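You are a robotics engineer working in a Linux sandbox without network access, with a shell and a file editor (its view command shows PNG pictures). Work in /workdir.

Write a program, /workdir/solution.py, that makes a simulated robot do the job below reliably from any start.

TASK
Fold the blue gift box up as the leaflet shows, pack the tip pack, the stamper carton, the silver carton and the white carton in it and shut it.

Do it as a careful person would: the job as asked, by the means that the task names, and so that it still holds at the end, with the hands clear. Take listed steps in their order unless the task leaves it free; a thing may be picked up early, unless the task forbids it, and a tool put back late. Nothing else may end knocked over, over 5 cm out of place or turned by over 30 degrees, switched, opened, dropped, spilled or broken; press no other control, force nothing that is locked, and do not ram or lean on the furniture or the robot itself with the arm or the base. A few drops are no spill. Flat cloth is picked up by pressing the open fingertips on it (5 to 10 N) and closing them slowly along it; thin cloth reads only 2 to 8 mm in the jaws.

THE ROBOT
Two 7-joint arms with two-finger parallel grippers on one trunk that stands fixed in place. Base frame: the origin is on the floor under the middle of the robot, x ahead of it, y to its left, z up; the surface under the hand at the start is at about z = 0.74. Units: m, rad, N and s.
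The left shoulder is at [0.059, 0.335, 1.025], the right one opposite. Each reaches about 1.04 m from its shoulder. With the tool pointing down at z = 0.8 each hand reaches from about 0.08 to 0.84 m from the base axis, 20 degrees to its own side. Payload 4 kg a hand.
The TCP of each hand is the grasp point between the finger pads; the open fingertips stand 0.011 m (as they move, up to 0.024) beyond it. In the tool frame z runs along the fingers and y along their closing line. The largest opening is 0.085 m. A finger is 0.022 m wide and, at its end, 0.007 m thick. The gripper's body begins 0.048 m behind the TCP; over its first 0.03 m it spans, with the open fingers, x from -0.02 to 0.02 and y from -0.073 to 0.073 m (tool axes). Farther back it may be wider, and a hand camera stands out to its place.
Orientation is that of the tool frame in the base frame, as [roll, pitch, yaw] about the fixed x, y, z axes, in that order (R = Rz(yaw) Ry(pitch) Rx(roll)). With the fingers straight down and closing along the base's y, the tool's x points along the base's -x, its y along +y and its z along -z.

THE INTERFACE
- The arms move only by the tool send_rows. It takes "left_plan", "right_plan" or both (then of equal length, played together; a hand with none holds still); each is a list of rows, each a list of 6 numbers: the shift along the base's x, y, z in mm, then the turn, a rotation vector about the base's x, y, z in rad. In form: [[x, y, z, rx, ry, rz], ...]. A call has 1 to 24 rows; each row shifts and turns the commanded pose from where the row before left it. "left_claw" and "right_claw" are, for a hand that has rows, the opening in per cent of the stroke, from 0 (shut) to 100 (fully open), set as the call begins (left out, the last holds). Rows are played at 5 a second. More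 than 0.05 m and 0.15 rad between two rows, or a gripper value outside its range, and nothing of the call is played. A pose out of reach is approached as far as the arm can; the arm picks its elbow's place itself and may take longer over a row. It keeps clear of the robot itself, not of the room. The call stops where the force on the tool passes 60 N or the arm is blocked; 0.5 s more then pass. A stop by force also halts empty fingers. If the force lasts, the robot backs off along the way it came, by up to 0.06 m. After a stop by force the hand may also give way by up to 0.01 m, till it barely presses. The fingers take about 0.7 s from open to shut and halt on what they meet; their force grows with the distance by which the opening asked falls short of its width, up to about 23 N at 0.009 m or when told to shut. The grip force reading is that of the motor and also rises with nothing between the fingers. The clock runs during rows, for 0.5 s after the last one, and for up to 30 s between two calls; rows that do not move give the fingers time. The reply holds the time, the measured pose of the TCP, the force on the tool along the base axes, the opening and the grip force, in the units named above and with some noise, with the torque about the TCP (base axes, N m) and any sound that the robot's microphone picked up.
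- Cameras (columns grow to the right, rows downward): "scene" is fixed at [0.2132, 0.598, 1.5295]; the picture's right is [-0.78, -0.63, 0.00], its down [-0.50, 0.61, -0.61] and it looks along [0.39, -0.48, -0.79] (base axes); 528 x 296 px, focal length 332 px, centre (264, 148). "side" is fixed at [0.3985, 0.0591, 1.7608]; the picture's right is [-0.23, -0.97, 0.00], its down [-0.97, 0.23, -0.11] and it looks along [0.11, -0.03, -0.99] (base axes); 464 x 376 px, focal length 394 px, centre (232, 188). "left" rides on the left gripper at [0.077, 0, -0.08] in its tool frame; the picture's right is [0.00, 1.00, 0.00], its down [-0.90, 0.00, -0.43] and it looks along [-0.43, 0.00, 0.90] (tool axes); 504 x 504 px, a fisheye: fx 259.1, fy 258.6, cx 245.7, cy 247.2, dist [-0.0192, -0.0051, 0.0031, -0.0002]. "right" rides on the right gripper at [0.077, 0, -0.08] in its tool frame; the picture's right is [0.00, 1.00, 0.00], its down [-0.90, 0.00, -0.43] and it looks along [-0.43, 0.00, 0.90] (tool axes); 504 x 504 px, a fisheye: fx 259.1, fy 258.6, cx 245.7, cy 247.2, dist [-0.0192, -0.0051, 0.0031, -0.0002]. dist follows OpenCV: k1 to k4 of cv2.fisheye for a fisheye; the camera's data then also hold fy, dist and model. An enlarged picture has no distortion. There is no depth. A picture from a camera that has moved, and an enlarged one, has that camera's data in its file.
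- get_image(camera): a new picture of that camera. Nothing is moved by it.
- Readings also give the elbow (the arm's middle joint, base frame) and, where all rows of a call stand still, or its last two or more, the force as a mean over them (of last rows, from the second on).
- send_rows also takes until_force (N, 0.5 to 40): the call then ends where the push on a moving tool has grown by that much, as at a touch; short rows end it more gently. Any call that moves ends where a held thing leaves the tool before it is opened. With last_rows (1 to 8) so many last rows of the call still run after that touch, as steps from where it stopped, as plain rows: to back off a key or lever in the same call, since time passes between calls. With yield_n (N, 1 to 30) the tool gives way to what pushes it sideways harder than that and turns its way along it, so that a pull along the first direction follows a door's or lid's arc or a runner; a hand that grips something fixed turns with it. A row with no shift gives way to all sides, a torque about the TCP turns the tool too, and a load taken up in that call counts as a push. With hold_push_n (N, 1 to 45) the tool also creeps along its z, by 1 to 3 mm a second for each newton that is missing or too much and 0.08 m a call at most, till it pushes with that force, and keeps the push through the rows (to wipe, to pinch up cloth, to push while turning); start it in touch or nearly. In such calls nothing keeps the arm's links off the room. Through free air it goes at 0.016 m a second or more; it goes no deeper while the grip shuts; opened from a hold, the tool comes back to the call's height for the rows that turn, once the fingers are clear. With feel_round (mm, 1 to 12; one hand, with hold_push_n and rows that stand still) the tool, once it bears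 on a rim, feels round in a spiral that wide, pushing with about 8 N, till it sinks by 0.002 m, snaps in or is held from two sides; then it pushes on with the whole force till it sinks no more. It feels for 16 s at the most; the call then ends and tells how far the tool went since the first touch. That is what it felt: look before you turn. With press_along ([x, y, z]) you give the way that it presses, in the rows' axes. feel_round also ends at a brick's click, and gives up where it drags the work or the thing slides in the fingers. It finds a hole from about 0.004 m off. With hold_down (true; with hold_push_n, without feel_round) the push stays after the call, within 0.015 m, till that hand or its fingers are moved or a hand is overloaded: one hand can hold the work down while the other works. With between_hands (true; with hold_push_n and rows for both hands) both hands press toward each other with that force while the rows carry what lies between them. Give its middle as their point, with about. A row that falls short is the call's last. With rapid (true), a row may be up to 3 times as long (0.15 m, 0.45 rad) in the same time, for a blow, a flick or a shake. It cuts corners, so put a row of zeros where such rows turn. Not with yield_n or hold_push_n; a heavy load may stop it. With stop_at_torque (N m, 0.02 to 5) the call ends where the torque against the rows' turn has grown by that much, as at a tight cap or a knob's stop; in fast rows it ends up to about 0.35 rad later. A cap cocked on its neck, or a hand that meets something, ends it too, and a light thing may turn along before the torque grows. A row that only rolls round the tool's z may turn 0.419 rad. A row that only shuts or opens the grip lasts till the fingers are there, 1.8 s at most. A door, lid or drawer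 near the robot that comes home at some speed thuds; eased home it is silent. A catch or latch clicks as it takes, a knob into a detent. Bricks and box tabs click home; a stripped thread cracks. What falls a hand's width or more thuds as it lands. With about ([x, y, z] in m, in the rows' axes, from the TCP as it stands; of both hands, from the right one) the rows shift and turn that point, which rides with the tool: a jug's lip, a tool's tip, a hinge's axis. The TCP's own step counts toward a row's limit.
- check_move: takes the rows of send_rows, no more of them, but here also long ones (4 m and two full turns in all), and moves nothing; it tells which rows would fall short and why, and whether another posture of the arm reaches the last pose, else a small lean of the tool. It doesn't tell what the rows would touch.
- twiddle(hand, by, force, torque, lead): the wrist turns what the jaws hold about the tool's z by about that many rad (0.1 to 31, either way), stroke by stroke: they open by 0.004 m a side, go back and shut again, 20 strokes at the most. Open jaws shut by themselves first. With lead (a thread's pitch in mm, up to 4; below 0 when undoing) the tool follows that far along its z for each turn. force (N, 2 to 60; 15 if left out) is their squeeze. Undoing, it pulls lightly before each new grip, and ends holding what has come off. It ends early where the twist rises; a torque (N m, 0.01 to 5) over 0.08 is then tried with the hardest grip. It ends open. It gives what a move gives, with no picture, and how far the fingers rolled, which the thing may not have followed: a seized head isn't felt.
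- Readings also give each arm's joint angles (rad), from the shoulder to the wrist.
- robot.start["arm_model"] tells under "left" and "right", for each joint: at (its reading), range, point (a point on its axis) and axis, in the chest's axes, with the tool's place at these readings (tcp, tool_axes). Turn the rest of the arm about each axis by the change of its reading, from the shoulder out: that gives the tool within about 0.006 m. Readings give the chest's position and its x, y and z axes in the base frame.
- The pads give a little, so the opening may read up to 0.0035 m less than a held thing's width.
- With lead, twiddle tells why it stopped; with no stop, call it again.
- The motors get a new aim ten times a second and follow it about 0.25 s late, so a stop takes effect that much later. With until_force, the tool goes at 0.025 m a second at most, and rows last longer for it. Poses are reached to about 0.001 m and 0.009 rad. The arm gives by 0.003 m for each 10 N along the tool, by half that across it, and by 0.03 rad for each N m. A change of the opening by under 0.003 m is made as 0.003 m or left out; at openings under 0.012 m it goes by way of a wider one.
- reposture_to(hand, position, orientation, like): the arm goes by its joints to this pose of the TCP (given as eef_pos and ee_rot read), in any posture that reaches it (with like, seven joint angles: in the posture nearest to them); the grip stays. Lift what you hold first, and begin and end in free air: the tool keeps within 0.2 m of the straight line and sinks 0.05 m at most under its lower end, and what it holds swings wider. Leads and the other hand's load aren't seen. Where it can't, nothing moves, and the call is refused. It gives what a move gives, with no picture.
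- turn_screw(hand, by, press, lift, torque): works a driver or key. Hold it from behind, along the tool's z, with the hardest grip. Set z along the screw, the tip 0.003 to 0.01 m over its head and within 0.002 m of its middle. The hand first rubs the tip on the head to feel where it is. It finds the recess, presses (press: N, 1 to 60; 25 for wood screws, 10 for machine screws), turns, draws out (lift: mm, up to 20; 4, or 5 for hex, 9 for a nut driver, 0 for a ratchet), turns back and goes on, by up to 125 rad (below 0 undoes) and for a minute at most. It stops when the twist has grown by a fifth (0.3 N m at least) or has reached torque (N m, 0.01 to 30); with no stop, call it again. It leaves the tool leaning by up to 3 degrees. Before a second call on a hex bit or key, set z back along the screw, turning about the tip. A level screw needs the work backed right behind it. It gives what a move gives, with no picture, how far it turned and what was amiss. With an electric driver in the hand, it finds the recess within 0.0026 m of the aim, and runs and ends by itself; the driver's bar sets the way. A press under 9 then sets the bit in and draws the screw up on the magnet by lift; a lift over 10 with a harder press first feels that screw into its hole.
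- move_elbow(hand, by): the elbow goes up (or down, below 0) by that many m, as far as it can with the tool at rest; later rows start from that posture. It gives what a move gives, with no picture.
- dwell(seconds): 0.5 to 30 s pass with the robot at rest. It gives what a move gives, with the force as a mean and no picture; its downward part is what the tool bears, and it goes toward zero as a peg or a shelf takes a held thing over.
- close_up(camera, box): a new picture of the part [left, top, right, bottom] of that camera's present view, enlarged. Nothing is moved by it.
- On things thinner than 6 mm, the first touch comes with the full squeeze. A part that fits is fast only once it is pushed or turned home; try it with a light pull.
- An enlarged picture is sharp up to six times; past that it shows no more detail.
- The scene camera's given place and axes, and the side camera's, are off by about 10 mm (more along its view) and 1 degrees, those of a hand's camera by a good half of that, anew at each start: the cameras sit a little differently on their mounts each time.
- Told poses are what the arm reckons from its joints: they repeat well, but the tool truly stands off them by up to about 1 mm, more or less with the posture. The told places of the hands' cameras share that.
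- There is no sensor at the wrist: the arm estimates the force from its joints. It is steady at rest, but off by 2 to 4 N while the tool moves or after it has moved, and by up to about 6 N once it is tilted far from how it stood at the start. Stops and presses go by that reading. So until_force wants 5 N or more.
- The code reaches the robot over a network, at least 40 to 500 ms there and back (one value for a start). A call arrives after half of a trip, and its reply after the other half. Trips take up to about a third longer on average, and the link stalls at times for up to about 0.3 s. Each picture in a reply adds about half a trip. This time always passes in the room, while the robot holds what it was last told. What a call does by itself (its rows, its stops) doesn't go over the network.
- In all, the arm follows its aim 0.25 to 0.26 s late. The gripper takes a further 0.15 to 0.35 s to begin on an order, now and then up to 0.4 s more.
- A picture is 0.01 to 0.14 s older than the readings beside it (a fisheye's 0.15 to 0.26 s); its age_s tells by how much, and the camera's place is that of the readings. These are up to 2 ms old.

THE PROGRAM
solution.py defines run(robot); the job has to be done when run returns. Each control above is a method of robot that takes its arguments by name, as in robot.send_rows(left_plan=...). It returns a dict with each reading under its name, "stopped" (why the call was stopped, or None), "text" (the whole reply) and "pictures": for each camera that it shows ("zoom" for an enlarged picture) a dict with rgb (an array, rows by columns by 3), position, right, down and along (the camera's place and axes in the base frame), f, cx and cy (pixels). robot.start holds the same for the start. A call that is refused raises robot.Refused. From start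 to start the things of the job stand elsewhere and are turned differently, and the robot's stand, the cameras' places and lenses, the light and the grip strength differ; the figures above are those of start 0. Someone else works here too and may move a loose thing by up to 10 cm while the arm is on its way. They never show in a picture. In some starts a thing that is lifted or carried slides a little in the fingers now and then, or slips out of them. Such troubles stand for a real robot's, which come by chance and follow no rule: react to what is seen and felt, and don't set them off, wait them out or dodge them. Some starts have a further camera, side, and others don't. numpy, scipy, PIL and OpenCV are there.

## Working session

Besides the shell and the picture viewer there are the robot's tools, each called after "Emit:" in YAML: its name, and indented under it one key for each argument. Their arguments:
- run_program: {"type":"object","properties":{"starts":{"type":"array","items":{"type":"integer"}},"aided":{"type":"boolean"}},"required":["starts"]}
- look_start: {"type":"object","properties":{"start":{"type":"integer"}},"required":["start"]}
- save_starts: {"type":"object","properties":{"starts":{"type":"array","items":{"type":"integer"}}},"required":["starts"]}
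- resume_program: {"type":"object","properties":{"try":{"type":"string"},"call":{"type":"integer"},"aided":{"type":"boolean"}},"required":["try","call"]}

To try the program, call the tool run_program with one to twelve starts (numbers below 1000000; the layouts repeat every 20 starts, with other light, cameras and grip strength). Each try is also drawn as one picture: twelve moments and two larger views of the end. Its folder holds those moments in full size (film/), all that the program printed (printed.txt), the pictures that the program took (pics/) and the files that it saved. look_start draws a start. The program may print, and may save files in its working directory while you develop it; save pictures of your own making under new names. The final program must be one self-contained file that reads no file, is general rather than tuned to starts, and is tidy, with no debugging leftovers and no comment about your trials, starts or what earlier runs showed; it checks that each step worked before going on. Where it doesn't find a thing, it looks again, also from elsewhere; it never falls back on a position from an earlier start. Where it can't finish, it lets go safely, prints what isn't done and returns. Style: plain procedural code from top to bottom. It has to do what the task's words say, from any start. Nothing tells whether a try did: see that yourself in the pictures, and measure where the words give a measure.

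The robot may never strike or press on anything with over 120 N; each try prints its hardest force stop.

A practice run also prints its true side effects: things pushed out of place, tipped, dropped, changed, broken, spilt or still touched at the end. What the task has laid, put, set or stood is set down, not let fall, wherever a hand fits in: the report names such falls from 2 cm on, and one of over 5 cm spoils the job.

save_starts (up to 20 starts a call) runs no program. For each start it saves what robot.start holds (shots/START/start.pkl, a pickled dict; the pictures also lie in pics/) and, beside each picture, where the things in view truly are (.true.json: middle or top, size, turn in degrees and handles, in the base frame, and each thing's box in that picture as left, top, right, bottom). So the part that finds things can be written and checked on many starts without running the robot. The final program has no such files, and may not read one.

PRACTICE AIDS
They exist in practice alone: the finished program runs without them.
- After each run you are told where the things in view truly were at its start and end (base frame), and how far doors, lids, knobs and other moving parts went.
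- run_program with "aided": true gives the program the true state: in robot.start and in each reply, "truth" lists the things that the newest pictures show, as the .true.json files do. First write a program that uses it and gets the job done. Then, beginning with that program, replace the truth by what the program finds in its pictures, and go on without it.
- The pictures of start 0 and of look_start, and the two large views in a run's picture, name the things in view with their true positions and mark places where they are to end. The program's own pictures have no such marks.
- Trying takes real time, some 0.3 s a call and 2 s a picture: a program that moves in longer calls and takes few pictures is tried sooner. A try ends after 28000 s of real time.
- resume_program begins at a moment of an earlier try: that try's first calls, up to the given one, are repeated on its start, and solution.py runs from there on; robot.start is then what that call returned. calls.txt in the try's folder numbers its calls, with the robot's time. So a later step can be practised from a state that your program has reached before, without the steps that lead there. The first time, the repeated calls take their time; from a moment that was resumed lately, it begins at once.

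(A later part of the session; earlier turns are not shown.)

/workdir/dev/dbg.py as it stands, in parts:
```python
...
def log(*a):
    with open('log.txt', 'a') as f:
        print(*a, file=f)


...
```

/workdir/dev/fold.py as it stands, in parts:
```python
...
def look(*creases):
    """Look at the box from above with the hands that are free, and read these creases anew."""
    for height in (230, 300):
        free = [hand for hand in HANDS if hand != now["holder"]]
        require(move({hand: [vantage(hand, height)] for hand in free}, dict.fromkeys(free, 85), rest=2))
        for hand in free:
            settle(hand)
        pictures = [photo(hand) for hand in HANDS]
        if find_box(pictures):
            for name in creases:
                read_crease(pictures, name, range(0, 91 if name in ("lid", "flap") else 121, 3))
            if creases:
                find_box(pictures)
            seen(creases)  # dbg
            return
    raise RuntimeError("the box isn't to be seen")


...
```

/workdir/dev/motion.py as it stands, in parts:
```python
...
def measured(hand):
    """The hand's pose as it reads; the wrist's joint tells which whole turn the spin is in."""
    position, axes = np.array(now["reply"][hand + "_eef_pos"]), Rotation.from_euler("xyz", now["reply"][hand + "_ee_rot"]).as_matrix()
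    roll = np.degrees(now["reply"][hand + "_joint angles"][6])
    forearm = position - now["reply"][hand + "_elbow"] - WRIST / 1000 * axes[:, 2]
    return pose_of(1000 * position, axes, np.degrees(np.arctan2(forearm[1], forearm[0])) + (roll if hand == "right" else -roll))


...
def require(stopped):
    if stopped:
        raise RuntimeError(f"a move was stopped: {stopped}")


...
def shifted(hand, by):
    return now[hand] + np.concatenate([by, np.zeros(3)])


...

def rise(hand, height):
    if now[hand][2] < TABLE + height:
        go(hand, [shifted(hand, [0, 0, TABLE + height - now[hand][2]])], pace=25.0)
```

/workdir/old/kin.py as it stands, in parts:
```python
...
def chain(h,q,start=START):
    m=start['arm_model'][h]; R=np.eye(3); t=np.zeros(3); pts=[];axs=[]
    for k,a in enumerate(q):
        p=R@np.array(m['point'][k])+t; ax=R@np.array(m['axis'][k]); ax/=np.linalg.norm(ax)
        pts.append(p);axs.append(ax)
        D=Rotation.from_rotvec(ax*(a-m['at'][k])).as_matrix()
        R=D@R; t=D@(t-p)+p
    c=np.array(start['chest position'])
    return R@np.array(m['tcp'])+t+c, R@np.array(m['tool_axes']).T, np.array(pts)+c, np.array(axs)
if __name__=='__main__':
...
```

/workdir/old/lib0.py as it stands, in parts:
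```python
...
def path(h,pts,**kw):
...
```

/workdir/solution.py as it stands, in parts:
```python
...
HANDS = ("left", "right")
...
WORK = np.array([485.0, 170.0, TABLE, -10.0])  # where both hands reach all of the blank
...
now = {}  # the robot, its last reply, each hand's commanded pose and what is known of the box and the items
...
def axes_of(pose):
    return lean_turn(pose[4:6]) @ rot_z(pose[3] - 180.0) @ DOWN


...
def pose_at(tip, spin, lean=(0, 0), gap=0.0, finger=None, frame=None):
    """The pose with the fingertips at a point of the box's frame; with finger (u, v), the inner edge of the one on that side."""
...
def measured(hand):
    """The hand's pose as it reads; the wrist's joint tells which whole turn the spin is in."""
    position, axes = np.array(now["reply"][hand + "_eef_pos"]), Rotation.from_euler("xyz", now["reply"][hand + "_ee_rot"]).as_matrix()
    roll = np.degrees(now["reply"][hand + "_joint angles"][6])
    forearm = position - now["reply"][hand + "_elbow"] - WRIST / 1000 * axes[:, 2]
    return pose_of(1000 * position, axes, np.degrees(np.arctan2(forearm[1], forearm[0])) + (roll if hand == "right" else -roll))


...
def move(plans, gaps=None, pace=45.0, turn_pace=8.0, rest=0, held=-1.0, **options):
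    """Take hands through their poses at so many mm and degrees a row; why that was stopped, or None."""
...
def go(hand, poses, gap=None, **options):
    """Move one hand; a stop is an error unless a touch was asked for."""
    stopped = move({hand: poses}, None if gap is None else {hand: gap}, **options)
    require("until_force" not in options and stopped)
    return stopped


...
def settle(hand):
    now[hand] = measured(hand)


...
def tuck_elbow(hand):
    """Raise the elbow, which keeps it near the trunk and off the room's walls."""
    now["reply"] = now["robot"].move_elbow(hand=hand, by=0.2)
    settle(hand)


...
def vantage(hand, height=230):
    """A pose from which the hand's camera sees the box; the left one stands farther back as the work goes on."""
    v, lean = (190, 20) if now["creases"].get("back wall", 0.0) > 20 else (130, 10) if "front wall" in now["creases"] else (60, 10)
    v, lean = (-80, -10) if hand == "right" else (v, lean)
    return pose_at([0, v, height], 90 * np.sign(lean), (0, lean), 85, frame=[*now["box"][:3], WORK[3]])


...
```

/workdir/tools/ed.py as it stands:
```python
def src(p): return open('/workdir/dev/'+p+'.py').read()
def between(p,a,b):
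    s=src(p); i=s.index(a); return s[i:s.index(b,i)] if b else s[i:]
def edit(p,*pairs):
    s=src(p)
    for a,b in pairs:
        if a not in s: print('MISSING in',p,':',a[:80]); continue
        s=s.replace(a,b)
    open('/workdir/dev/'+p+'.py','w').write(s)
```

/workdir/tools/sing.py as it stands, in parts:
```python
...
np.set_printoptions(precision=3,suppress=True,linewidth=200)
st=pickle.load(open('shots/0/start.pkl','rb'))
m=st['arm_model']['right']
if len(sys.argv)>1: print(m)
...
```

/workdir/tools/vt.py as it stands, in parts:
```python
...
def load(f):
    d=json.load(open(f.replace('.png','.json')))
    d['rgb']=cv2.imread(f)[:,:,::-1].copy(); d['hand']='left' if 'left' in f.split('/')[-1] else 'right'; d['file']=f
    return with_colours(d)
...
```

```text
truly, at the end (base frame, m): blue gift box middle [0.498, 0.174, 0.741], turned -10.0 degrees; tip pack middle [0.481, 0.182, 0.751], turned 80.0 degrees; blue gift box inside top [0.499, 0.175, 0.743], turned -10.0 degrees; stamper carton middle [0.521, 0.172, 0.755], turned 80.0 degrees; silver carton middle [0.443, 0.183, 0.754], turned 80.0 degrees; white carton middle [0.554, 0.165, 0.754], turned 80.0 degrees; blue gift box wall top middle [0.488, 0.111, 0.789], turned to 92.5 degrees (shut 90.0, open 0.0); blue gift box lid middle [0.5, 0.181, 0.791], turned to 91.3 degrees (shut 90.0, open 0.0); blue gift box lid flap middle [0.489, 0.119, 0.773], turned to 88.0 degrees (shut 90.0, open 0.0); blue gift box front wall middle [0.487, 0.108, 0.766], turned to 89.4 degrees (shut 90.0, open 0.0); blue gift box inner wall middle [0.488, 0.115, 0.766], turned to 86.7 degrees (shut 90.0, open 0.0); blue gift box left front ear middle [0.436, 0.12, 0.766], turned to 89.6 degrees (shut 90.0, open 0.0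); blue gift box right front ear middle [0.54, 0.102, 0.766], turned to 89.6 degrees (shut 90.0, open 0.0); blue gift box left lid wing middle [0.423, 0.191, 0.773], turned to 89.6 degrees (shut 90.0, open 0.0); blue gift box right lid wing middle [0.576, 0.165, 0.773], turned to 87.7 degrees (shut 90.0, open 0.0); blue gift box left side middle [0.418, 0.187, 0.766], turned to 89.5 degrees (shut 90.0, open 0.0)
truly, parts that move: blue gift box left lid wing turns from 90 (shut) to 0 (open) degrees: 0 at the start, 0 to 155 on the way, 89.6 at the end; blue gift box lid turns from 90 (shut) to 0 (open) degrees: -0 at the start, -1.1 to 91.3 on the way, 91.3 at the end; blue gift box left back ear turns from 90 (shut) to 0 (open) degrees: 0 at the start, -27.9 to 146.3 on the way, 89.4 at the end; blue gift box back wall turns from 90 (shut) to 0 (open) degrees: -0 at the start, -0.8 to 90.5 on the way, 87.2 at the end; blue gift box lid flap turns from 90 (shut) to 0 (open) degrees: -0 at the start, -0 to 104.7 on the way, 88 at the end; blue gift box left side turns from 90 (shut) to 0 (open) degrees: -0 at the start, -0 to 146.9 on the way, 89.5 at the end; blue gift box right lid wing turns from 90 (shut) to 0 (open) degrees: 0 at the start, 0 to 150.8 on the way, 87.7 at the end; blue gift box right back ear turns from 90 (shut) to 0 (open) degrees: 0 at the start, -18.5 to 144.3 on the way, 89.4 at the end
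The box is folded, packed and shut.

start 88: the program ran to its end; ended at 1069 s after 589 calls; force stops 0; side effects: none; picture: runs/074_start88/film.png
truly, at the start (base frame, m): blue gift box middle [0.369, 0.127, 0.741], turned -73.0 degrees; tip pack middle [0.58, -0.152, 0.756], turned 90.0 degrees; blue gift box inside top [0.371, 0.127, 0.743], turned -73.0 degrees; stamper carton middle [0.507, -0.155, 0.76], turned 93.0 degrees; silver carton middle [0.439, -0.158, 0.759], turned 91.0 degrees; white carton middle [0.375, -0.161, 0.759], turned 92.0 degrees; blue gift box lid middle [0.538, 0.178, 0.741], turned to -0.0 degrees (shut 90.0, open 0.0); blue gift box right lid wing middle [0.568, 0.087, 0.741], turned to 0.0 degrees (shut 90.0, open 0.0); blue gift box back wall middle [0.456, 0.153, 0.741], turned to -0.0 degrees (shut 90.0, open 0.0); blue gift box right back ear middle [0.486, 0.052, 0.741], turned to 0.0 degrees (shut 90.0, open 0.0); blue gift box lid flap middle [0.616, 0.201, 0.741], turned to -0.0 degrees (shut 90.0, open 0.0); blue gift box left lid wing middle [0.513, 0.269, 0.741], turned to 0.0 degrees (shut 90.0, open 0.0); cream parts board middle [0.475, -0.157, 0.744], turned 93.0 degrees; blue gift box left back ear middle [0.425, 0.254, 0.741], turned to 0.0 degrees (shut 90.0, open 0.0); blue gift box right side middle [0.4, 0.026, 0.741], turned to -0.0 degrees (shut 90.0, open 0.0); blue gift box left side middle [0.339, 0.228, 0.741], turned to -0.0 degrees (shut 90.0, open 0.0)
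truly, at the end (base frame, m): blue gift box middle [0.5, 0.165, 0.741], turned -9.0 degrees; tip pack middle [0.483, 0.173, 0.751], turned 80.0 degrees; blue gift box inside top [0.5, 0.167, 0.743], turned -9.0 degrees; stamper carton middle [0.523, 0.163, 0.755], turned 80.0 degrees; silver carton middle [0.445, 0.176, 0.754], turned 81.0 degrees; white carton middle [0.557, 0.156, 0.754], turned 81.0 degrees; blue gift box wall top middle [0.489, 0.102, 0.789], turned to 91.0 degrees (shut 90.0, open 0.0); blue gift box lid middle [0.501, 0.172, 0.791], turned to 91.6 degrees (shut 90.0, open 0.0); blue gift box lid flap middle [0.491, 0.111, 0.772], turned to 87.8 degrees (shut 90.0, open 0.0); blue gift box front wall middle [0.489, 0.099, 0.766], turned to 89.4 degrees (shut 90.0, open 0.0); blue gift box inner wall middle [0.49, 0.106, 0.766], turned to 88.1 degrees (shut 90.0, open 0.0); blue gift box left front ear middle [0.438, 0.111, 0.766], turned to 89.6 degrees (shut 90.0, open 0.0); blue gift box right front ear middle [0.541, 0.094, 0.766], turned to 89.6 degrees (shut 90.0, open 0.0); blue gift box left lid wing middle [0.424, 0.182, 0.773], turned to 89.5 degrees (shut 90.0, open 0.0); blue gift box right lid wing middle [0.577, 0.156, 0.773], turned to 87.7 degrees (shut 90.0, open 0.0); blue gift box left side middle [0.419, 0.179, 0.766], turned to 89.3 degrees (shut 90.0, open 0.0)
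truly, parts that move: blue gift box lid turns from 90 (shut) to 0 (open) degrees: -0 at the start, -0.9 to 91.6 on the way, 91.6 at the end; blue gift box right lid wing turns from 90 (shut) to 0 (open) degrees: 0 at the start, 0 to 150.3 on the way, 87.7 at the end; blue gift box back wall turns from 90 (shut) to 0 (open) degrees: -0 at the start, -0.9 to 90.5 on the way, 87.3 at the end; blue gift box right back ear turns from 90 (shut) to 0 (open) degrees: 0 at the start, -22.5 to 142.5 on the way, 89.4 at the end; blue gift box lid flap turns from 90 (shut) to 0 (open) degrees: -0 at the start, -0 to 109 on the way, 87.8 at the end; blue gift box left lid wing turns from 90 (shut) to 0 (open) degrees: 0 at the start, 0 to 155.2 on the way, 89.5 at the end; blue gift box left back ear turns from 90 (shut) to 0 (open) degrees: 0 at the start, -26.2 to 144.3 on the way, 89.4 at the end; blue gift box right side turns from 90 (shut) to 0 (open) degrees: -0 at the start, -0 to 144.5 on the way, 89.3 at the end
With the silver carton: it has slipped from the fingers
With the white carton: it has slipped from the fingers
The box is folded, packed and shut.

start 94: the program ran to its end; ended at 883 s after 436 calls; force stops 0; side effects: none; picture: runs/074_start94/film.png
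truly, at the start (base frame, m): blue gift box middle [0.389, 0.149, 0.741], turned -55.0 degrees; tip pack middle [0.438, -0.114, 0.756], turned -118.0 degrees; blue gift box inside top [0.391, 0.15, 0.743], turned -55.0 degrees; stamper carton middle [0.504, -0.144, 0.76], turned -115.0 degrees; silver carton middle [0.565, -0.173, 0.759], turned -117.0 degrees; white carton middle [0.623, -0.2, 0.759], turned -116.0 degrees; cream parts board middle [0.533, -0.158, 0.744], turned -115.0 degrees; blue gift box right side middle [0.45, 0.063, 0.741], turned to -0.0 degrees (shut 90.0, open 0.0); blue gift box back wall middle [0.464, 0.201, 0.741], turned to -0.0 degrees (shut 90.0, open 0.0); blue gift box right back ear middle [0.524, 0.114, 0.741], turned to 0.0 degrees (shut 90.0, open 0.0); blue gift box front wall middle [0.315, 0.097, 0.741], turned to -0.0 degrees (shut 90.0, open 0.0); blue gift box right front ear middle [0.374, 0.01, 0.741], turned to -0.0 degrees (shut 90.0, open 0.0); blue gift box lid middle [0.534, 0.25, 0.741], turned to -0.0 degrees (shut 90.0, open 0.0); blue gift box left side middle [0.329, 0.236, 0.741], turned to -0.0 degrees (shut 90.0, open 0.0); blue gift box right lid wing middle [0.591, 0.174, 0.741], turned to 0.0 degrees (shut 90.0, open 0.0); blue gift box wall top middle [0.292, 0.082, 0.741], turned to -0.0 degrees (shut 90.0, open 0.0)
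truly, at the end (base frame, m): blue gift box middle [0.5, 0.168, 0.741], turned -10.0 degrees; tip pack middle [0.482, 0.177, 0.751], turned -100.0 degrees; blue gift box inside top [0.5, 0.17, 0.743], turned -10.0 degrees; stamper carton middle [0.523, 0.166, 0.755], turned -101.0 degrees; silver carton middle [0.445, 0.178, 0.754], turned -100.0 degrees; blue gift box wall top middle [0.489, 0.106, 0.789], turned to 92.7 degrees (shut 90.0, open 0.0); blue gift box lid middle [0.501, 0.176, 0.791], turned to 91.7 degrees (shut 90.0, open 0.0); blue gift box lid flap middle [0.49, 0.114, 0.772], turned to 87.7 degrees (shut 90.0, open 0.0); blue gift box front wall middle [0.488, 0.103, 0.766], turned to 89.4 degrees (shut 90.0, open 0.0); blue gift box inner wall middle [0.489, 0.11, 0.766], turned to 86.4 degrees (shut 90.0, open 0.0); blue gift box left front ear middle [0.437, 0.115, 0.766], turned to 89.6 degrees (shut 90.0, open 0.0); blue gift box right front ear middle [0.54, 0.097, 0.766], turned to 89.6 degrees (shut 90.0, open 0.0); blue gift box left lid wing middle [0.425, 0.186, 0.773], turned to 90.1 degrees (shut 90.0, open 0.0); blue gift box right lid wing middle [0.577, 0.159, 0.773], turned to 87.7 degrees (shut 90.0, open 0.0); blue gift box left side middle [0.419, 0.183, 0.766], turned to 89.6 degrees (shut 90.0, open 0.0); blue gift box right side middle [0.58, 0.154, 0.766], turned to 89.6 degrees (shut 90.0, open 0.0)
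truly, parts that move: blue gift box right side turns from 90 (shut) to 0 (open) degrees: -0 at the start, -0 to 141.7 on the way, 89.6 at the end; blue gift box back wall turns from 90 (shut) to 0 (open) degrees: -0 at the start, -1 to 90.5 on the way, 87.3 at the end; blue gift box right back ear turns from 90 (shut) to 0 (open) degrees: 0 at the start, -14.8 to 143.9 on the way, 89.4 at the end; blue gift box front wall turns from 90 (shut) to 0 (open) degrees: -0 at the start, -0.2 to 90.6 on the way, 89.4 at the end; blue gift box right front ear turns from 90 (shut) to 0 (open) degrees: -0 at the start, -14.8 to 142.4 on the way, 89.6 at the end; blue gift box lid turns from 90 (shut) to 0 (open) degrees: -0 at the start, -0.7 to 91.7 on the way, 91.7 at the end; blue gift box left side turns from 90 (shut) to 0 (open) degrees: -0 at the start, -0 to 143.5 on the way, 89.6 at the end; blue gift box right lid wing turns from 90 (shut) to 0 (open) degrees: 0 at the start, 0 to 151.8 on the way, 87.7 at the end
The box is folded, packed and shut.

start 87: the program ran to its end; ended at 1063 s after 514 calls; force stops 0; side effects: none; picture: runs/074_start87/film.png
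truly, at the start (base frame, m): blue gift box middle [0.569, 0.174, 0.741], turned -76.0 degrees; tip pack middle [0.588, -0.1, 0.756], turned -150.0 degrees; blue gift box inside top [0.571, 0.175, 0.743], turned -76.0 degrees; stamper carton middle [0.628, -0.161, 0.76], turned -147.0 degrees; silver carton middle [0.665, -0.218, 0.759], turned -149.0 degrees; white carton middle [0.7, -0.271, 0.759], turned -148.0 degrees; blue gift box front wall middle [0.481, 0.152, 0.741], turned to -0.0 degrees (shut 90.0, open 0.0); blue gift box wall top middle [0.455, 0.145, 0.741], turned to -0.0 degrees (shut 90.0, open 0.0); blue gift box right front ear middle [0.506, 0.049, 0.741], turned to -0.0 degrees (shut 90.0, open 0.0); blue gift box right side middle [0.596, 0.072, 0.741], turned to -0.0 degrees (shut 90.0, open 0.0); blue gift box inner wall middle [0.429, 0.138, 0.741], turned to 0.0 degrees (shut 90.0, open 0.0); blue gift box left front ear middle [0.454, 0.253, 0.741], turned to -0.0 degrees (shut 90.0, open 0.0); blue gift box left side middle [0.543, 0.277, 0.741], turned to -0.0 degrees (shut 90.0, open 0.0); blue gift box back wall middle [0.657, 0.197, 0.741], turned to -0.0 degrees (shut 90.0, open 0.0); blue gift box right back ear middle [0.683, 0.095, 0.741], turned to 0.0 degrees (shut 90.0, open 0.0); blue gift box left back ear middle [0.631, 0.299, 0.741], turned to 0.0 degrees (shut 90.0, open 0.0)
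truly, at the end (base frame, m): blue gift box middle [0.496, 0.166, 0.741], turned -9.0 degrees; tip pack middle [0.477, 0.174, 0.751], turned -99.0 degrees; blue gift box inside top [0.496, 0.168, 0.743], turned -9.0 degrees; stamper carton middle [0.519, 0.166, 0.755], turned -98.0 degrees; silver carton middle [0.441, 0.175, 0.754], turned -98.0 degrees; white carton middle [0.552, 0.159, 0.754], turned -99.0 degrees; blue gift box wall top middle [0.486, 0.103, 0.789], turned to 92.5 degrees (shut 90.0, open 0.0); blue gift box lid middle [0.497, 0.173, 0.791], turned to 91.6 degrees (shut 90.0, open 0.0); blue gift box lid flap middle [0.488, 0.111, 0.772], turned to 87.8 degrees (shut 90.0, open 0.0); blue gift box front wall middle [0.486, 0.1, 0.766], turned to 89.4 degrees (shut 90.0, open 0.0); blue gift box inner wall middle [0.487, 0.107, 0.766], turned to 86.6 degrees (shut 90.0, open 0.0); blue gift box left front ear middle [0.434, 0.111, 0.766], turned to 89.6 degrees (shut 90.0, open 0.0); blue gift box right front ear middle [0.538, 0.095, 0.766], turned to 89.6 degrees (shut 90.0, open 0.0); blue gift box left lid wing middle [0.42, 0.182, 0.773], turned to 90.3 degrees (shut 90.0, open 0.0); blue gift box right lid wing middle [0.573, 0.158, 0.773], turned to 87.7 degrees (shut 90.0, open 0.0); blue gift box left side middle [0.415, 0.178, 0.766], turned to 89.5 degrees (shut 90.0, open 0.0)
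truly, parts that move: blue gift box front wall turns from 90 (shut) to 0 (open) degrees: -0 at the start, -0.2 to 90.6 on the way, 89.4 at the end; blue gift box wall top turns from 90 (shut) to 0 (open) degrees: -0 at the start, -1.5 to 94.8 on the way, 92.5 at the end; blue gift box right front ear turns from 90 (shut) to 0 (open) degrees: -0 at the start, -16.3 to 142.7 on the way, 89.6 at the end; blue gift box right side turns from 90 (shut) to 0 (open) degrees: -0 at the start, -0 to 142.2 on the way, 89.5 at the end; blue gift box inner wall turns from 90 (shut) to 0 (open) degrees: 0 at the start, 0 to 126.2 on the way, 86.6 at the end; blue gift box left front ear turns from 90 (shut) to 0 (open) degrees: -0 at the start, -18.7 to 144.3 on the way, 89.6 at the end; blue gift box left side turns from 90 (shut) to 0 (open) degrees: -0 at the start, -0 to 143 on the way, 89.5 at the end; blue gift box back wall turns from 90 (shut) to 0 (open) degrees: -0 at the start, -1 to 90.5 on the way, 87.3 at the end
With the white carton: it has slipped from the fingers
The box is folded, packed and shut.

start 85: the program ran to its end; ended at 927 s after 438 calls; force stops 0; side effects: none; picture: runs/074_start85/film.png
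truly, at the start (base frame, m): blue gift box middle [0.457, 0.0, 0.741], turned -39.0 degrees; tip pack middle [0.306, -0.205, 0.756], turned -146.0 degrees; blue gift box inside top [0.458, 0.001, 0.743], turned -39.0 degrees; stamper carton middle [0.349, -0.263, 0.76], turned -143.0 degrees; silver carton middle [0.39, -0.317, 0.759], turned -145.0 degrees; white carton middle [0.428, -0.369, 0.759], turned -144.0 degrees; blue gift box right back ear middle [0.596, 0.003, 0.741], turned to 0.0 degrees (shut 90.0, open 0.0); blue gift box back wall middle [0.514, 0.07, 0.741], turned to -0.0 degrees (shut 90.0, open 0.0); blue gift box right side middle [0.539, -0.067, 0.741], turned to -0.0 degrees (shut 90.0, open 0.0); blue gift box right lid wing middle [0.644, 0.079, 0.741], turned to 0.0 degrees (shut 90.0, open 0.0); blue gift box lid middle [0.568, 0.137, 0.741], turned to -0.0 degrees (shut 90.0, open 0.0); blue gift box right front ear middle [0.48, -0.138, 0.741], turned to -0.0 degrees (shut 90.0, open 0.0); blue gift box front wall middle [0.4, -0.07, 0.741], turned to -0.0 degrees (shut 90.0, open 0.0); gift box leaflet middle [0.823, -0.017, 0.873], turned -100.0 degrees; blue gift box left back ear middle [0.432, 0.137, 0.741], turned to 0.0 degrees (shut 90.0, open 0.0); blue gift box left side middle [0.375, 0.067, 0.741], turned to -0.0 degrees (shut 90.0, open 0.0)
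truly, at the end (base frame, m): blue gift box middle [0.495, 0.168, 0.741], turned -10.0 degrees; tip pack middle [0.478, 0.177, 0.751], turned -100.0 degrees; blue gift box inside top [0.495, 0.17, 0.743], turned -10.0 degrees; stamper carton middle [0.518, 0.166, 0.755], turned -100.0 degrees; silver carton middle [0.439, 0.178, 0.754], turned -100.0 degrees; white carton middle [0.549, 0.158, 0.754], turned -100.0 degrees; blue gift box wall top middle [0.484, 0.106, 0.789], turned to 91.9 degrees (shut 90.0, open 0.0); blue gift box lid middle [0.496, 0.175, 0.791], turned to 91.6 degrees (shut 90.0, open 0.0); blue gift box lid flap middle [0.486, 0.114, 0.772], turned to 87.8 degrees (shut 90.0, open 0.0); blue gift box front wall middle [0.484, 0.102, 0.766], turned to 89.4 degrees (shut 90.0, open 0.0); blue gift box inner wall middle [0.485, 0.109, 0.766], turned to 87.3 degrees (shut 90.0, open 0.0); blue gift box left front ear middle [0.433, 0.115, 0.766], turned to 89.6 degrees (shut 90.0, open 0.0); blue gift box right front ear middle [0.536, 0.097, 0.766], turned to 89.6 degrees (shut 90.0, open 0.0); blue gift box left lid wing middle [0.42, 0.185, 0.773], turned to 89.3 degrees (shut 90.0, open 0.0); blue gift box right lid wing middle [0.572, 0.159, 0.773], turned to 88.0 degrees (shut 90.0, open 0.0); blue gift box left side middle [0.415, 0.182, 0.766], turned to 89.5 degrees (shut 90.0, open 0.0)
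truly, parts that move: blue gift box right back ear turns from 90 (shut) to 0 (open) degrees: 0 at the start, -16.7 to 143.4 on the way, 89.4 at the end; blue gift box back wall turns from 90 (shut) to 0 (open) degrees: -0 at the start, -0.8 to 90.5 on the way, 87.3 at the end; blue gift box right side turns from 90 (shut) to 0 (open) degrees: -0 at the start, -0 to 142.2 on the way, 89.4 at the end; blue gift box right lid wing turns from 90 (shut) to 0 (open) degrees: 0 at the start, 0 to 151.9 on the way, 88 at the end; blue gift box lid turns from 90 (shut) to 0 (open) degrees: -0 at the start, -0.7 to 91.6 on the way, 91.6 at the end; blue gift box right front ear turns from 90 (shut) to 0 (open) degrees: -0 at the start, -16.7 to 143.6 on the way, 89.6 at the end; blue gift box front wall turns from 90 (shut) to 0 (open) degrees: -0 at the start, -0.2 to 90.6 on the way, 89.4 at the end; blue gift box left back ear turns from 90 (shut) to 0 (open) degrees: 0 at the start, -18.3 to 144.4 on the way, 89.4 at the end
The box is folded, packed and shut.
```

```bash
cd /workdir; grep -n "white" runs/074_start94/log.txt | cut -c1-200; cat > tools/jstat.py <<'E'
import sys,glob,re,numpy as np
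rows={}
for run in sorted(glob.glob(f'/workdir/runs/{sys.argv[1]}_*')):
    J=[l.split() for l in open(run+'/joints.txt')]
    n=np.array([int(p[0]) for p in J]); v=np.array([p[3:] for p in J],float)
    marks=[('survey',0)]+[(m.group(1),int(m.group(2))) for l in open(run+'/log.txt') if (m:=re.match(r'== (.*) \(call (\d+)',l))]+[('',99999)]
    for (name,a),(_,b) in zip(marks,marks[1:]):
        s=(n>a)&(n<=b)
        if s.any(): rows.setdefault(name,[]).append(v[s])
print(f"{'':22} L:minj6 maxj6 |j5| |j7| maxj4 minj4 | R: same | elbow Ly max, Ry min")
for name,vs in rows.items():
    v=np.vstack(vs)
    f=lambda j:f"{j[:,5].min():5.2f} {j[:,5].max():5.2f} {abs(j[:,4]).max():5.2f} {abs(j[:,6]).max():5.2f} {j[:,3].max():5.2f} {j[:,3].min():5.2f}"
    print(f"{name:22} {f(v[:,:7])} | {f(v[:,7:14])} | {v[:,15].max():.2f} {v[:,18].min():.2f}")
E
python3 tools/jstat.py 074
```

```text
103:   rough white carton 0.48 [ 622.9 -201.7  770.    65. ] err[-0.1 -1.7] z0 1 t0 uv[ 188.5 -339.3   19. ]
120:== white carton4.5 (call 369, 757s) elbow before -0.2349
121:   fit white carton 0.46 0.38 [ 622.7 -201.   770.    64. ] (62, 23, 22) err[-0.3 -1. ] z0 0 t0 uv[ 187.3 -339.5   19. ]
125:   fit white carton 0.60 [555.5 157.2 764.8  79.7] (62, 23, 22) err[-0.5 -0.8] z-0 -0 t0 uv[56.8 -0.2 14. ]
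132:== white carton9 (call 401, 808s) elbow before -0.059
133:   fit white carton 0.60 [555.5 157.2 764.8  79.7] (62, 23, 22) err[-0.5 -0.8] z-0 -0 t0 uv[56.8 -0.2 14. ]
                       L:minj6 maxj6 |j5| |j7| maxj4 minj4 | R: same | elbow Ly max, Ry min
survey                  1.04  1.66  0.27  3.06  1.83  0.80 |  1.06  1.55  0.66  2.94  1.73  1.10 | 0.38 -0.52
fold_up                 0.13  1.38  0.83  1.56  2.39  1.30 |  0.37  1.30  1.40  2.49  1.92  1.01 | 0.30 -0.34
left side74             0.46  1.32  0.83  1.34  2.14  1.57 |  0.22  0.78  1.40  2.06  1.66  1.53 | 0.25 -0.21
right side74            0.77  1.32  0.73  1.38  1.75  1.30 |  0.17  1.32  1.50  2.44  1.74  1.15 | 0.25 -0.21
left back ear65         0.25  1.31  0.82  1.22  2.30  1.56 |  0.18  0.57  1.50  1.77  1.74  1.67 | 0.35 -0.19
right back ear65        0.79  1.62  0.91  1.28  1.71  0.86 |  0.17  0.57  1.50  1.77  1.74  1.67 | 0.26 -0.19
left front ear65        0.73  1.30  1.01  1.23  1.87  1.57 |  0.18  1.33  1.48  2.77  1.87  1.15 | 0.28 -0.19
right front ear65       0.73  0.91  1.01  0.75  1.87  1.85 |  0.69  1.61  0.88  2.41  1.33  0.47 | 0.28 -0.17
front wall82            0.52  1.34  1.01  1.25  2.07  1.53 |  0.65  1.52  0.60  2.40  1.55  0.58 | 0.28 -0.23
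flap28                  0.74  1.34  0.61  1.10  1.70  1.31 |  0.50  1.28  1.06  2.38  1.39  0.90 | 0.49 -0.16
left wing84             0.37  1.33  0.78  1.12  2.12  1.52 |  0.51  1.27  1.03  2.37  1.38  0.90 | 0.32 -0.16
right wing84            0.76  1.32  0.62  1.12  1.70  1.31 |  0.51  0.68  1.03  2.21  1.10  1.01 | 0.29 -0.07
flap50                  0.78  1.32  0.49  1.11  1.71  1.52 |  0.52  0.68  1.02  2.20  1.10  1.01 | 0.41 -0.07
back wall20             0.89  1.52  0.65  1.12  1.72  1.40 |  0.52  1.28  0.99  2.36  1.39  0.91 | 0.44 -0.15
pack_up                 1.43  1.52  0.65  0.86  1.44  1.40 |  0.54  1.26  0.89  2.35  1.39  1.15 | 0.34 -0.15
tip pack4.5             1.44  1.52  0.65  0.86  1.44  1.40 |  0.22  1.55  0.62  2.35  2.41  0.30 | 0.34 -0.35
stamper carton4.5       1.44  1.52  0.65  0.86  1.44  1.40 |  0.30  1.41  0.56  1.90  2.35  0.59 | 0.34 -0.28
silver carton4.5        1.44  1.52  0.65  0.86  1.44  1.40 |  0.38  1.37  0.59  2.17  2.24  0.89 | 0.34 -0.29
white carton4.5         1.44  1.52  0.65  0.86  1.44  1.40 |  0.47  1.66  0.70  2.26  2.20  0.30 | 0.34 -0.35
tip pack9               1.44  1.52  0.65  0.86  1.44  1.40 |  1.21  1.32  0.34  1.11  1.01  0.79 | 0.34 -0.06
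stamper carton9         1.44  1.52  0.65  0.86  1.44  1.40 |  1.30  1.38  0.33  1.04  0.91  0.62 | 0.34 -0.06
silver carton9          1.44  1.52  0.65  0.86  1.44  1.40 |  0.99  1.37  0.42  2.22  1.45  0.89 | 0.34 -0.18
white carton9           1.44  1.52  0.65  0.86  1.44  1.40 |  1.13  1.68  0.43  2.24  1.21  0.28 | 0.34 -0.17
lid86                   0.83  1.70  0.87  1.09  1.83  1.07 |  0.46  1.29  1.09  2.30  1.72  1.15 | 0.50 -0.17
```

```bash
cd /workdir && for s in 88 87; do echo "--- $s"; grep -nE "!!|>>|slipped|solid|plan|nudged|heard" runs/074_start$s/log.txt | cut -c1-220; done; for s in 91 92 93 96 98 82 94 85; do grep -E "!!|>>" runs/074_start$s/log.txt | grep -v "heard: click" | cut -c1-160 | sort | uniq -c; done
```

```text
--- 88
54:   >> heard: click, click
117:678s slipped stopped in row 9 (right hand): the held thing left the tool; the commanded pose is now the measured one r:[ -61.1 -119.7   72.7] F[2. 1. 0.] g50.0 |  box[0.6 0.4] -0.4 t0
118:!! it has slipped from the fingers
120:   solid silver carton 0.91 uv[ -49.3 -182.9   12.5] inclines[ 0.1  0.6 89.4] err[ 0.4 -0.5  1.5] tilt 1/0
125:   solid silver carton 0.94 uv[-57.1  -0.1  15.8] inclines[-0.1  8.6 81.4] err[-0.8 -0.8  1.8] tilt 9/0
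131:805s slipped stopped in row 6 (right hand): the held thing left the tool; the commanded pose is now the measured one r:[  42.5 -201.6   48.8] F[ 2. -0.  0.] g50.0 |  box[-0.5 -0.9] -0.4 t0
132:!! it has slipped from the fingers
134:   solid white carton 0.38 uv[  18.5 -280.6   11.6] inclines[-0.  89.7 -0.3] err[-0.3 -2.  -7.4] tilt 90/0
142:   solid white carton 0.79 uv[58.7 -1.8 16.5] inclines[-0.4 -9.8 80.2] err[ 1.3 -1.3  2.5] tilt 10/0
149:   solid silver carton 0.91 uv[-56.9   0.3  16.1] inclines[-0.   8.1 81.9] err[-0.2 -0.4  2.1] tilt 8/0
152:   solid white carton 0.80 uv[58.6 -1.3 16. ] inclines[ -0.4 -10.1  79.9] err[ 1.2 -1.3  2. ] tilt 10/0
--- 87
57:   >> heard: click, click
123:790s slipped stopped in row 10 (right hand): the held thing left the tool; the commanded pose is now the measured one r:[ 107.9 -197.3   49.3] F[-0.  2. -1.] g50.0 |  box[ 0.5 -0.3] -0.2 t0
124:!! it has slipped from the fingers
126:   solid white carton 0.52 uv[ 162.8 -254.4   16.4] inclines[-8.7 78.7  7.2] err[ 7.3  5.2 -2.6] tilt 83/0
134:   solid white carton 0.90 uv[58.6  1.2 15.7] inclines[ -0.  -10.4  79.6] err[ 2.  -0.1  1.7] tilt 10/0
143:   solid white carton 0.90 uv[58.6  1.1 15.8] inclines[ -0.  -10.8  79.2] err[ 1.9 -0.2  1.8] tilt 11/0
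```

```bash
cd /workdir && for s in 91 92 93 96 98 82 88 94 87 85; do python3 - <<E
import numpy as np
np.set_printoptions(precision=2,suppress=True,linewidth=200)
J=[l.split() for l in open('runs/074_start$s/joints.txt')]
n=np.array([int(p[0]) for p in J]); v=np.array([p[3:] for p in J],float)
i=v[:,5].argmin(); s=(n>44)&(n<130); k=np.flatnonzero(s)[v[s,12].argmin()]
print($s,n[i],'L',v[i,:7],n[k],'R',v[k,7:14],v[k,17:])
E
done
cat > /tmp/exp.py <<'E'


def run(robot):
    now.clear()
    now.update(robot=robot, reply=robot.start, holder=None, creases={}, items={}, packed={}, upset=set())
    now.update({hand: measured(hand) for hand in HANDS}, mounts=dict.fromkeys(HANDS, np.zeros(6)))
    now["box"] = WORK.copy()
    np.set_printoptions(precision=2, suppress=True)
    for hand in HANDS:
        tuck_elbow(hand)
    move({hand: [vantage(hand)] for hand in HANDS})
    def show(tag, hand):
        print(tag, now["reply"]["time_s"], now["reply"][hand + "_joint angles"], now["reply"][hand + "_elbow"], measured(hand), now["reply"]["stopped"])
    def repost(hand, pose, like):
        try:
            now["reply"] = robot.reposture_to(hand=hand, position=(pose[:3] / 1000).tolist(), orientation=Rotation.from_matrix(axes_of(pose)).as_euler("xyz").tolist(), like=list(map(float, like)))
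            settle(hand)
        except robot.Refused as e:
            print("refused", e)
    for hand in HANDS:
        show("vantage", hand)
        normal = list(now["reply"][hand + "_joint angles"])
        for attempt_ in range(2):
            j = list(now["reply"][hand + "_joint angles"])
            sign = -1 if j[4] > 0 else 1
            flipped = j[:4] + [j[4] + sign * np.pi, -j[5], j[6] - np.sign(j[6]) * np.pi]
            repost(hand, now[hand], flipped)
            show("flipped", hand)
            if now["reply"][hand + "_joint angles"][5] < 0:
                break
            go(hand, [pose_at([0, -150 if hand == "right" else 150, 230], -90 if hand == "right" else 90, (-25, -15 if hand == "right" else 10))])
            show("near", hand)
        print(move({hand: [vantage(hand)]}))
        show("moved", hand)
        repost(hand, vantage(hand), normal)
        show("back", hand)
E
./mk.py final && cat /tmp/exp.py >> solution.py
```

```text
91 91 L [ 0.08  0.57  0.15  2.29 -0.81  0.32  0.98] 78 R [ 0.52  0.9  -0.26  1.72 -0.92  0.2  -1.51] [ 0.35 -0.17  1.29]
92 91 L [ 0.04  0.56  0.07  2.29 -0.7   0.29  0.85] 75 R [ 0.48  0.9  -0.28  1.73 -0.9   0.19 -1.49] [ 0.35 -0.18  1.29]
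93 91 L [ 0.1   0.57  0.11  2.28 -0.75  0.3   0.84] 78 R [ 0.61  0.88 -0.07  1.71 -1.19  0.34 -1.26] [ 0.33 -0.15  1.29]
96 91 L [ 0.06  0.56  0.15  2.3  -0.82  0.32  1.  ] 75 R [ 0.67  0.89 -0.04  1.67 -1.16  0.35 -1.34] [ 0.32 -0.13  1.29]
98 91 L [ 0.06  0.57  0.07  2.28 -0.69  0.29  0.82] 75 R [ 0.59  0.88 -0.11  1.74 -1.23  0.29 -1.24] [ 0.33 -0.16  1.29]
82 26 L [ 0.51  0.63  0.12  2.23 -0.44  0.27 -0.32] 73 R [ 0.47  0.92 -0.33  1.69 -0.62  0.18 -1.78] [ 0.36 -0.19  1.28]
88 26 L [ 0.37  0.61  0.09  2.33 -0.49  0.19 -0.11] 121 R [ 1.56  0.86  0.76  1.87 -0.84  0.47 -2.06] [ 0.07 -0.01  1.3 ]
94 26 L [ 0.32  0.6   0.04  2.39 -0.41  0.13 -0.48] 73 R [ 0.5   0.9  -0.25  1.72 -0.95  0.22 -1.47] [ 0.35 -0.18  1.29]
87 90 L [ 0.02  0.57  0.03  2.29 -0.64  0.27  0.77] 74 R [ 0.46  0.91 -0.33  1.71 -0.66  0.18 -1.72] [ 0.36 -0.19  1.28]
85 91 L [-0.05  0.57 -0.05  2.29 -0.55  0.25  0.69] 74 R [ 0.45  0.91 -0.34  1.72 -0.69  0.17 -1.69] [ 0.36 -0.19  1.28]
1314 lines
```

Emit:
run_program:
  starts: [0]
  aided: true

```text
start 0: the program ran to its end; ended at 90 s after 12 calls; force stops 0; side effects: none; picture: runs/075_start0/film.png
truly, at the start (base frame, m): blue gift box middle [0.487, 0.173, 0.741], turned -14.0 degrees; tip pack middle [0.653, -0.096, 0.756], turned 130.0 degrees; blue gift box inside top [0.487, 0.174, 0.743], turned -14.0 degrees; stamper carton middle [0.599, -0.146, 0.76], turned 133.0 degrees; silver carton middle [0.55, -0.193, 0.759], turned 131.0 degrees; white carton middle [0.503, -0.237, 0.759], turned 132.0 degrees; blue gift box back wall middle [0.509, 0.261, 0.741], turned to -0.0 degrees (shut 90.0, open 0.0); blue gift box left back ear middle [0.407, 0.286, 0.741], turned to 0.0 degrees (shut 90.0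, open 0.0); blue gift box left side middle [0.385, 0.198, 0.741], turned to -0.0 degrees (shut 90.0, open 0.0); blue gift box right back ear middle [0.611, 0.234, 0.741], turned to 0.0 degrees (shut 90.0, open 0.0); blue gift box right side middle [0.59, 0.147, 0.741], turned to -0.0 degrees (shut 90.0, open 0.0); blue gift box lid middle [0.53, 0.344, 0.741], turned to -0.0 degrees (shut 90.0, open 0.0); blue gift box front wall middle [0.465, 0.084, 0.741], turned to -0.0 degrees (shut 90.0, open 0.0); blue gift box left lid wing middle [0.438, 0.369, 0.741], turned to 0.0 degrees (shut 90.0, open 0.0); blue gift box right lid wing middle [0.622, 0.323, 0.741], turned to 0.0 degrees (shut 90.0, open 0.0); blue gift box wall top middle [0.458, 0.058, 0.741], turned to -0.0 degrees (shut 90.0, open 0.0)
truly, at the end (base frame, m): blue gift box middle [0.487, 0.173, 0.741], turned -14.0 degrees; tip pack middle [0.653, -0.096, 0.756], turned 130.0 degrees; blue gift box inside top [0.487, 0.174, 0.743], turned -14.0 degrees; stamper carton middle [0.599, -0.146, 0.76], turned 133.0 degrees; silver carton middle [0.55, -0.193, 0.759], turned 131.0 degrees; white carton middle [0.503, -0.237, 0.759], turned 132.0 degrees; blue gift box front wall middle [0.465, 0.084, 0.741], turned to -0.0 degrees (shut 90.0, open 0.0); blue gift box back wall middle [0.509, 0.261, 0.741], turned to -0.0 degrees (shut 90.0, open 0.0); blue gift box wall top middle [0.458, 0.058, 0.741], turned to -0.0 degrees (shut 90.0, open 0.0); blue gift box inner wall middle [0.452, 0.032, 0.741], turned to 0.0 degrees (shut 90.0, open 0.0); blue gift box right front ear middle [0.567, 0.057, 0.741], turned to -0.0 degrees (shut 90.0, open 0.0); blue gift box left back ear middle [0.407, 0.286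, 0.741], turned to 0.0 degrees (shut 90.0, open 0.0); blue gift box left front ear middle [0.362, 0.108, 0.741], turned to -0.0 degrees (shut 90.0, open 0.0); blue gift box right back ear middle [0.611, 0.234, 0.741], turned to 0.0 degrees (shut 90.0, open 0.0); blue gift box left side middle [0.385, 0.198, 0.741], turned to -0.0 degrees (shut 90.0, open 0.0); blue gift box lid middle [0.53, 0.344, 0.741], turned to -0.0 degrees (shut 90.0, open 0.0)
truly, parts that move: blue gift box back wall turns from 90 (shut) to 0 (open) degrees: -0 at the start, -0 to -0 on the way, -0 at the end; blue gift box left back ear turns from 90 (shut) to 0 (open) degrees: 0 at the start, 0 to 0 on the way, 0 at the end; blue gift box left side turns from 90 (shut) to 0 (open) degrees: -0 at the start, -0 to -0 on the way, -0 at the end; blue gift box right back ear turns from 90 (shut) to 0 (open) degrees: 0 at the start, 0 to 0 on the way, 0 at the end; blue gift box right side turns from 90 (shut) to 0 (open) degrees: -0 at the start, -0 to -0 on the way, -0 at the end; blue gift box lid turns from 90 (shut) to 0 (open) degrees: -0 at the start, -0 to -0 on the way, -0 at the end; blue gift box front wall turns from 90 (shut) to 0 (open) degrees: -0 at the start, -0 to -0 on the way, -0 at the end; blue gift box left lid wing turns from 90 (shut) to 0 (open) degrees: 0 at the start, 0 to 0 on the way, 0 at the end
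vantage 12.5 [0.445, 0.412, 0.497, 1.618, -0.393, 1.22, -1.229] [0.2171, 0.2621, 1.409] [495.5  230.7  979.1   80.1    1.73  10.05] None
flipped 29.8 [0.464, 0.415, 0.525, 1.614, 2.742, -1.227, 1.916] [0.217, 0.2579, 1.409] [ 495.4   230.8   980.6  -279.79    1.81    9.98] None
left hand out of reach, approached as far as the arm can: row 18 (row 18: joint 6, 7 at its end (1 is at the shoulder); short by 0.001 m and 0.14 rad)
moved 39.6 [0.864, 1.155, 1.962, 1.639, 1.946, -2.046, -3.06] [0.322, 0.045, 1.1891] [494.8  232.4  979.4  406.92   1.31   9.7 ] None
back 52.2 [0.426, 0.412, 0.469, 1.609, -0.375, 1.222, -1.241] [0.2179, 0.2652, 1.409] [495.7  230.4  980.1   79.79   1.98   9.83] None
vantage 52.2 [0.99, 0.632, 0.468, 1.246, -0.417, 1.211, -2.236] [0.2031, -0.1239, 1.363] [472.4   89.9  980.3  -99.94  -1.95  -9.95] None
flipped 67.0 [0.979, 0.628, 0.449, 1.246, 2.731, -1.211, 0.897] [0.2039, -0.1259, 1.3631] [470.9   89.7  980.2  260.03  -1.66  -9.95] None
right hand out of reach, approached as far as the arm can: row 9 (row 9: joint 7 at its end (1 is at the shoulder); short by 0.0 m and 0.07 rad)
moved 75.5 [1.325, 1.206, 1.887, 1.262, 1.66, -1.937, -3.063] [0.1691, 0.0501, 1.1689] [ 470.8    89.8   979.7  -354.5    -1.76   -9.92] None
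back 89.4 [0.97, 0.625, 0.433, 1.251, -0.4, 1.204, -2.246] [0.2051, -0.128, 1.364] [471.1   89.1  979.8  -99.93  -1.79 -10.04] None
```

```bash
cd /workdir && python3 - <<'E'
import pickle,numpy as np
st=pickle.load(open('shots/0/start.pkl','rb'))
for h in ('left','right'):
    m=st['arm_model'][h]; a=np.array(m['axis']); p=np.array(m['point'])
    print(h, a[4]@(p[5]-p[3])/np.linalg.norm(p[5]-p[3]), a[6]@np.array(m['tool_axes'])[:,2])
import sys; sys.path.insert(0,'tools')
from ed import *
edit('motion',("""the wrist's joint tells which whole turn""","""the wrist's joints tell which whole turn"""),
("""    roll = np.degrees(now["reply"][hand + "_joint angles"][6])
""","""    roll = np.degrees(sum(now["reply"][hand + "_joint angles"][4::2]))
"""),
("""def rise(hand, height):
""","""def unflip(hand, pose):
    \"\"\"Should the wrist have flipped over, which leaves it little room to turn, take the hand to a pose in the usual posture.\"\"\"
    joints = now["reply"][hand + "_joint angles"]
    if abs(joints[4]) > 2.2 or joints[5] < -0.5:
        move({hand: [shifted(hand, [0, 0, pose[2] - now[hand][2]])]}, pace=25.0)
        now["reply"] = now["robot"].reposture_to(hand=hand, position=(pose[:3] / 1000).tolist(), like=[0.6, 0.5, 0.4, 1.4, -0.4, 1.2, -1.7],
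                                                 orientation=Rotation.from_matrix(axes_of(pose)).as_euler("xyz").tolist())
        log('unflipped', hand, joints, now["reply"][hand + "_joint angles"])  # dbg
    settle(hand)


def rise(hand, height):
"""))
edit('fold',("""    for height in (230, 300):
        free = [hand for hand in HANDS if hand != now["holder"]]
        require(move({hand: [vantage(hand, height)] for hand in free}, dict.fromkeys(free, 85), rest=2))
        for hand in free:
            settle(hand)
""","""    free = [hand for hand in HANDS if hand != now["holder"]]
    for height in (230, 300):
        stopped = move({hand: [vantage(hand, height)] for hand in free}, dict.fromkeys(free, 85), rest=2)
        require(stopped and "out of reach" not in stopped and stopped)
        for hand in free:
            unflip(hand, vantage(hand, height))
"""))
E
cat dev/x7.py; sed -n '/^def find_box/,/^def /p' dev/vision.py
```

```text
left 0.9997425533419577 1.00001056
right -0.9997855279629928 -0.99999901


def shut():
    """Practice only: shuts the lid a second time."""
    fold("lid", 86, shut_lid)
    stage('again')
    attempt(shut_lid, "lid")
def find_box(pictures):
    """Bring the box's place and the angles of its loose creases up to date; false if the pictures don't show it."""
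    shades, bent = [shade_of(picture, "box") for picture in pictures], [name for name, angle in now["creases"].items() if angle != 90]

    def outlines(numbers, i):
        faces = box_faces(np.insert(numbers[:3], 2, TABLE), {**now["creases"], **dict(zip(bent, numbers[3:]))}, eye_of(pictures[i]))
        return [project(pictures[i], face) for face in faces]

    def fit_from(box):
        start = np.append(box[[0, 1, 3]], [now["creases"][name] for name in bent])
        return fit(shades, outlines, start, np.array([15, 15, 4] + [4.0] * len(bent)), (12, 7, 4, 2))
    footprint = [face[:, :2] for face in box_faces(np.zeros(4), now["creases"], np.array([0, 0, 1e3]))]
    _, rough = best_match(*from_above(pictures, shades, TABLE, 5.0), footprint, now["box"][3] + np.arange(-60, 61, 5), 25)
    starts = [now["box"]] + [rough] * int(np.abs(rough - now["box"]).max() > 12)
    numbers, counts = max(map(fit_from, starts), key=lambda found: sum(found[1]))
    now["counts"] = counts  # dbg
    if sum(counts) < 50:
        return False
    box = np.insert(numbers[:3], 2, TABLE)
    for name in now["packed"]:
        place = now["items"][name]
        now["items"][name] = np.append(to_base(box, to_frame(now["box"], place[:3])), place[3] + box[3] - now["box"][3])
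    now["box"] = box
    now["creases"].update(zip(bent, numbers[3:]))
    return True


def read_crease(pictures, name, angles):
```

```bash
cd /workdir && python3 - <<'E'
import sys; sys.path.insert(0,'tools')
from ed import *
edit('motion',("""        log('unflipped', hand, joints, now["reply"][hand + "_joint angles"])  # dbg
    settle(hand)
""","""        log('unflipped', hand, joints, now["reply"][hand + "_joint angles"])  # dbg
        settle(hand)
"""))
edit('fold',("""        stopped = move({hand: [vantage(hand, height)] for hand in free}, dict.fromkeys(free, 85), rest=2)
        require(stopped and "out of reach" not in stopped and stopped)
        for hand in free:
            unflip(hand, vantage(hand, height))
""","""        for hand in free:
            unflip(hand, vantage(hand, height))
        if move({hand: [vantage(hand, height)] for hand in free}, dict.fromkeys(free, 85), rest=2):
            continue
        for hand in free:
            settle(hand)
"""))
E
cat > dev/x8.py <<'E'


def flip(hand):
    j = list(now["reply"][hand + "_joint angles"])
    sign = -1 if j[4] > 0 else 1
    like = j[:4] + [j[4] + sign * np.pi, -j[5], j[6] - np.sign(j[6]) * np.pi]
    now["reply"] = now["robot"].reposture_to(hand=hand, position=(now[hand][:3] / 1000).tolist(), orientation=Rotation.from_matrix(axes_of(now[hand])).as_euler("xyz").tolist(), like=list(map(float, like)))
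    log('flipped', hand, now["reply"][hand + "_joint angles"], measured(hand))


plain_stage = stage


def stage(name):
    plain_stage(name)
    if name == 'left side74':
        flip('right')
    if name == 'left back ear65':
        flip('left')
    if name == 'right front ear65':
        flip('right')
E
./mk.py extra=x8 "stop=front wall82"; sed -n '/^def look(/,/^def /p' dev/fold.py
```

```text
1534 lines
def look(*creases):
    """Look at the box from above with the hands that are free, and read these creases anew."""
    free = [hand for hand in HANDS if hand != now["holder"]]
    for height in (230, 300):
        for hand in free:
            unflip(hand, vantage(hand, height))
        if move({hand: [vantage(hand, height)] for hand in free}, dict.fromkeys(free, 85), rest=2):
            continue
        for hand in free:
            settle(hand)
        pictures = [photo(hand) for hand in HANDS]
        if find_box(pictures):
            for name in creases:
                read_crease(pictures, name, range(0, 91 if name in ("lid", "flap") else 121, 3))
            if creases:
                find_box(pictures)
            seen(creases)  # dbg
            return
    raise RuntimeError("the box isn't to be seen")


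def press_on(hand, spot, toward, lean, gap):
```

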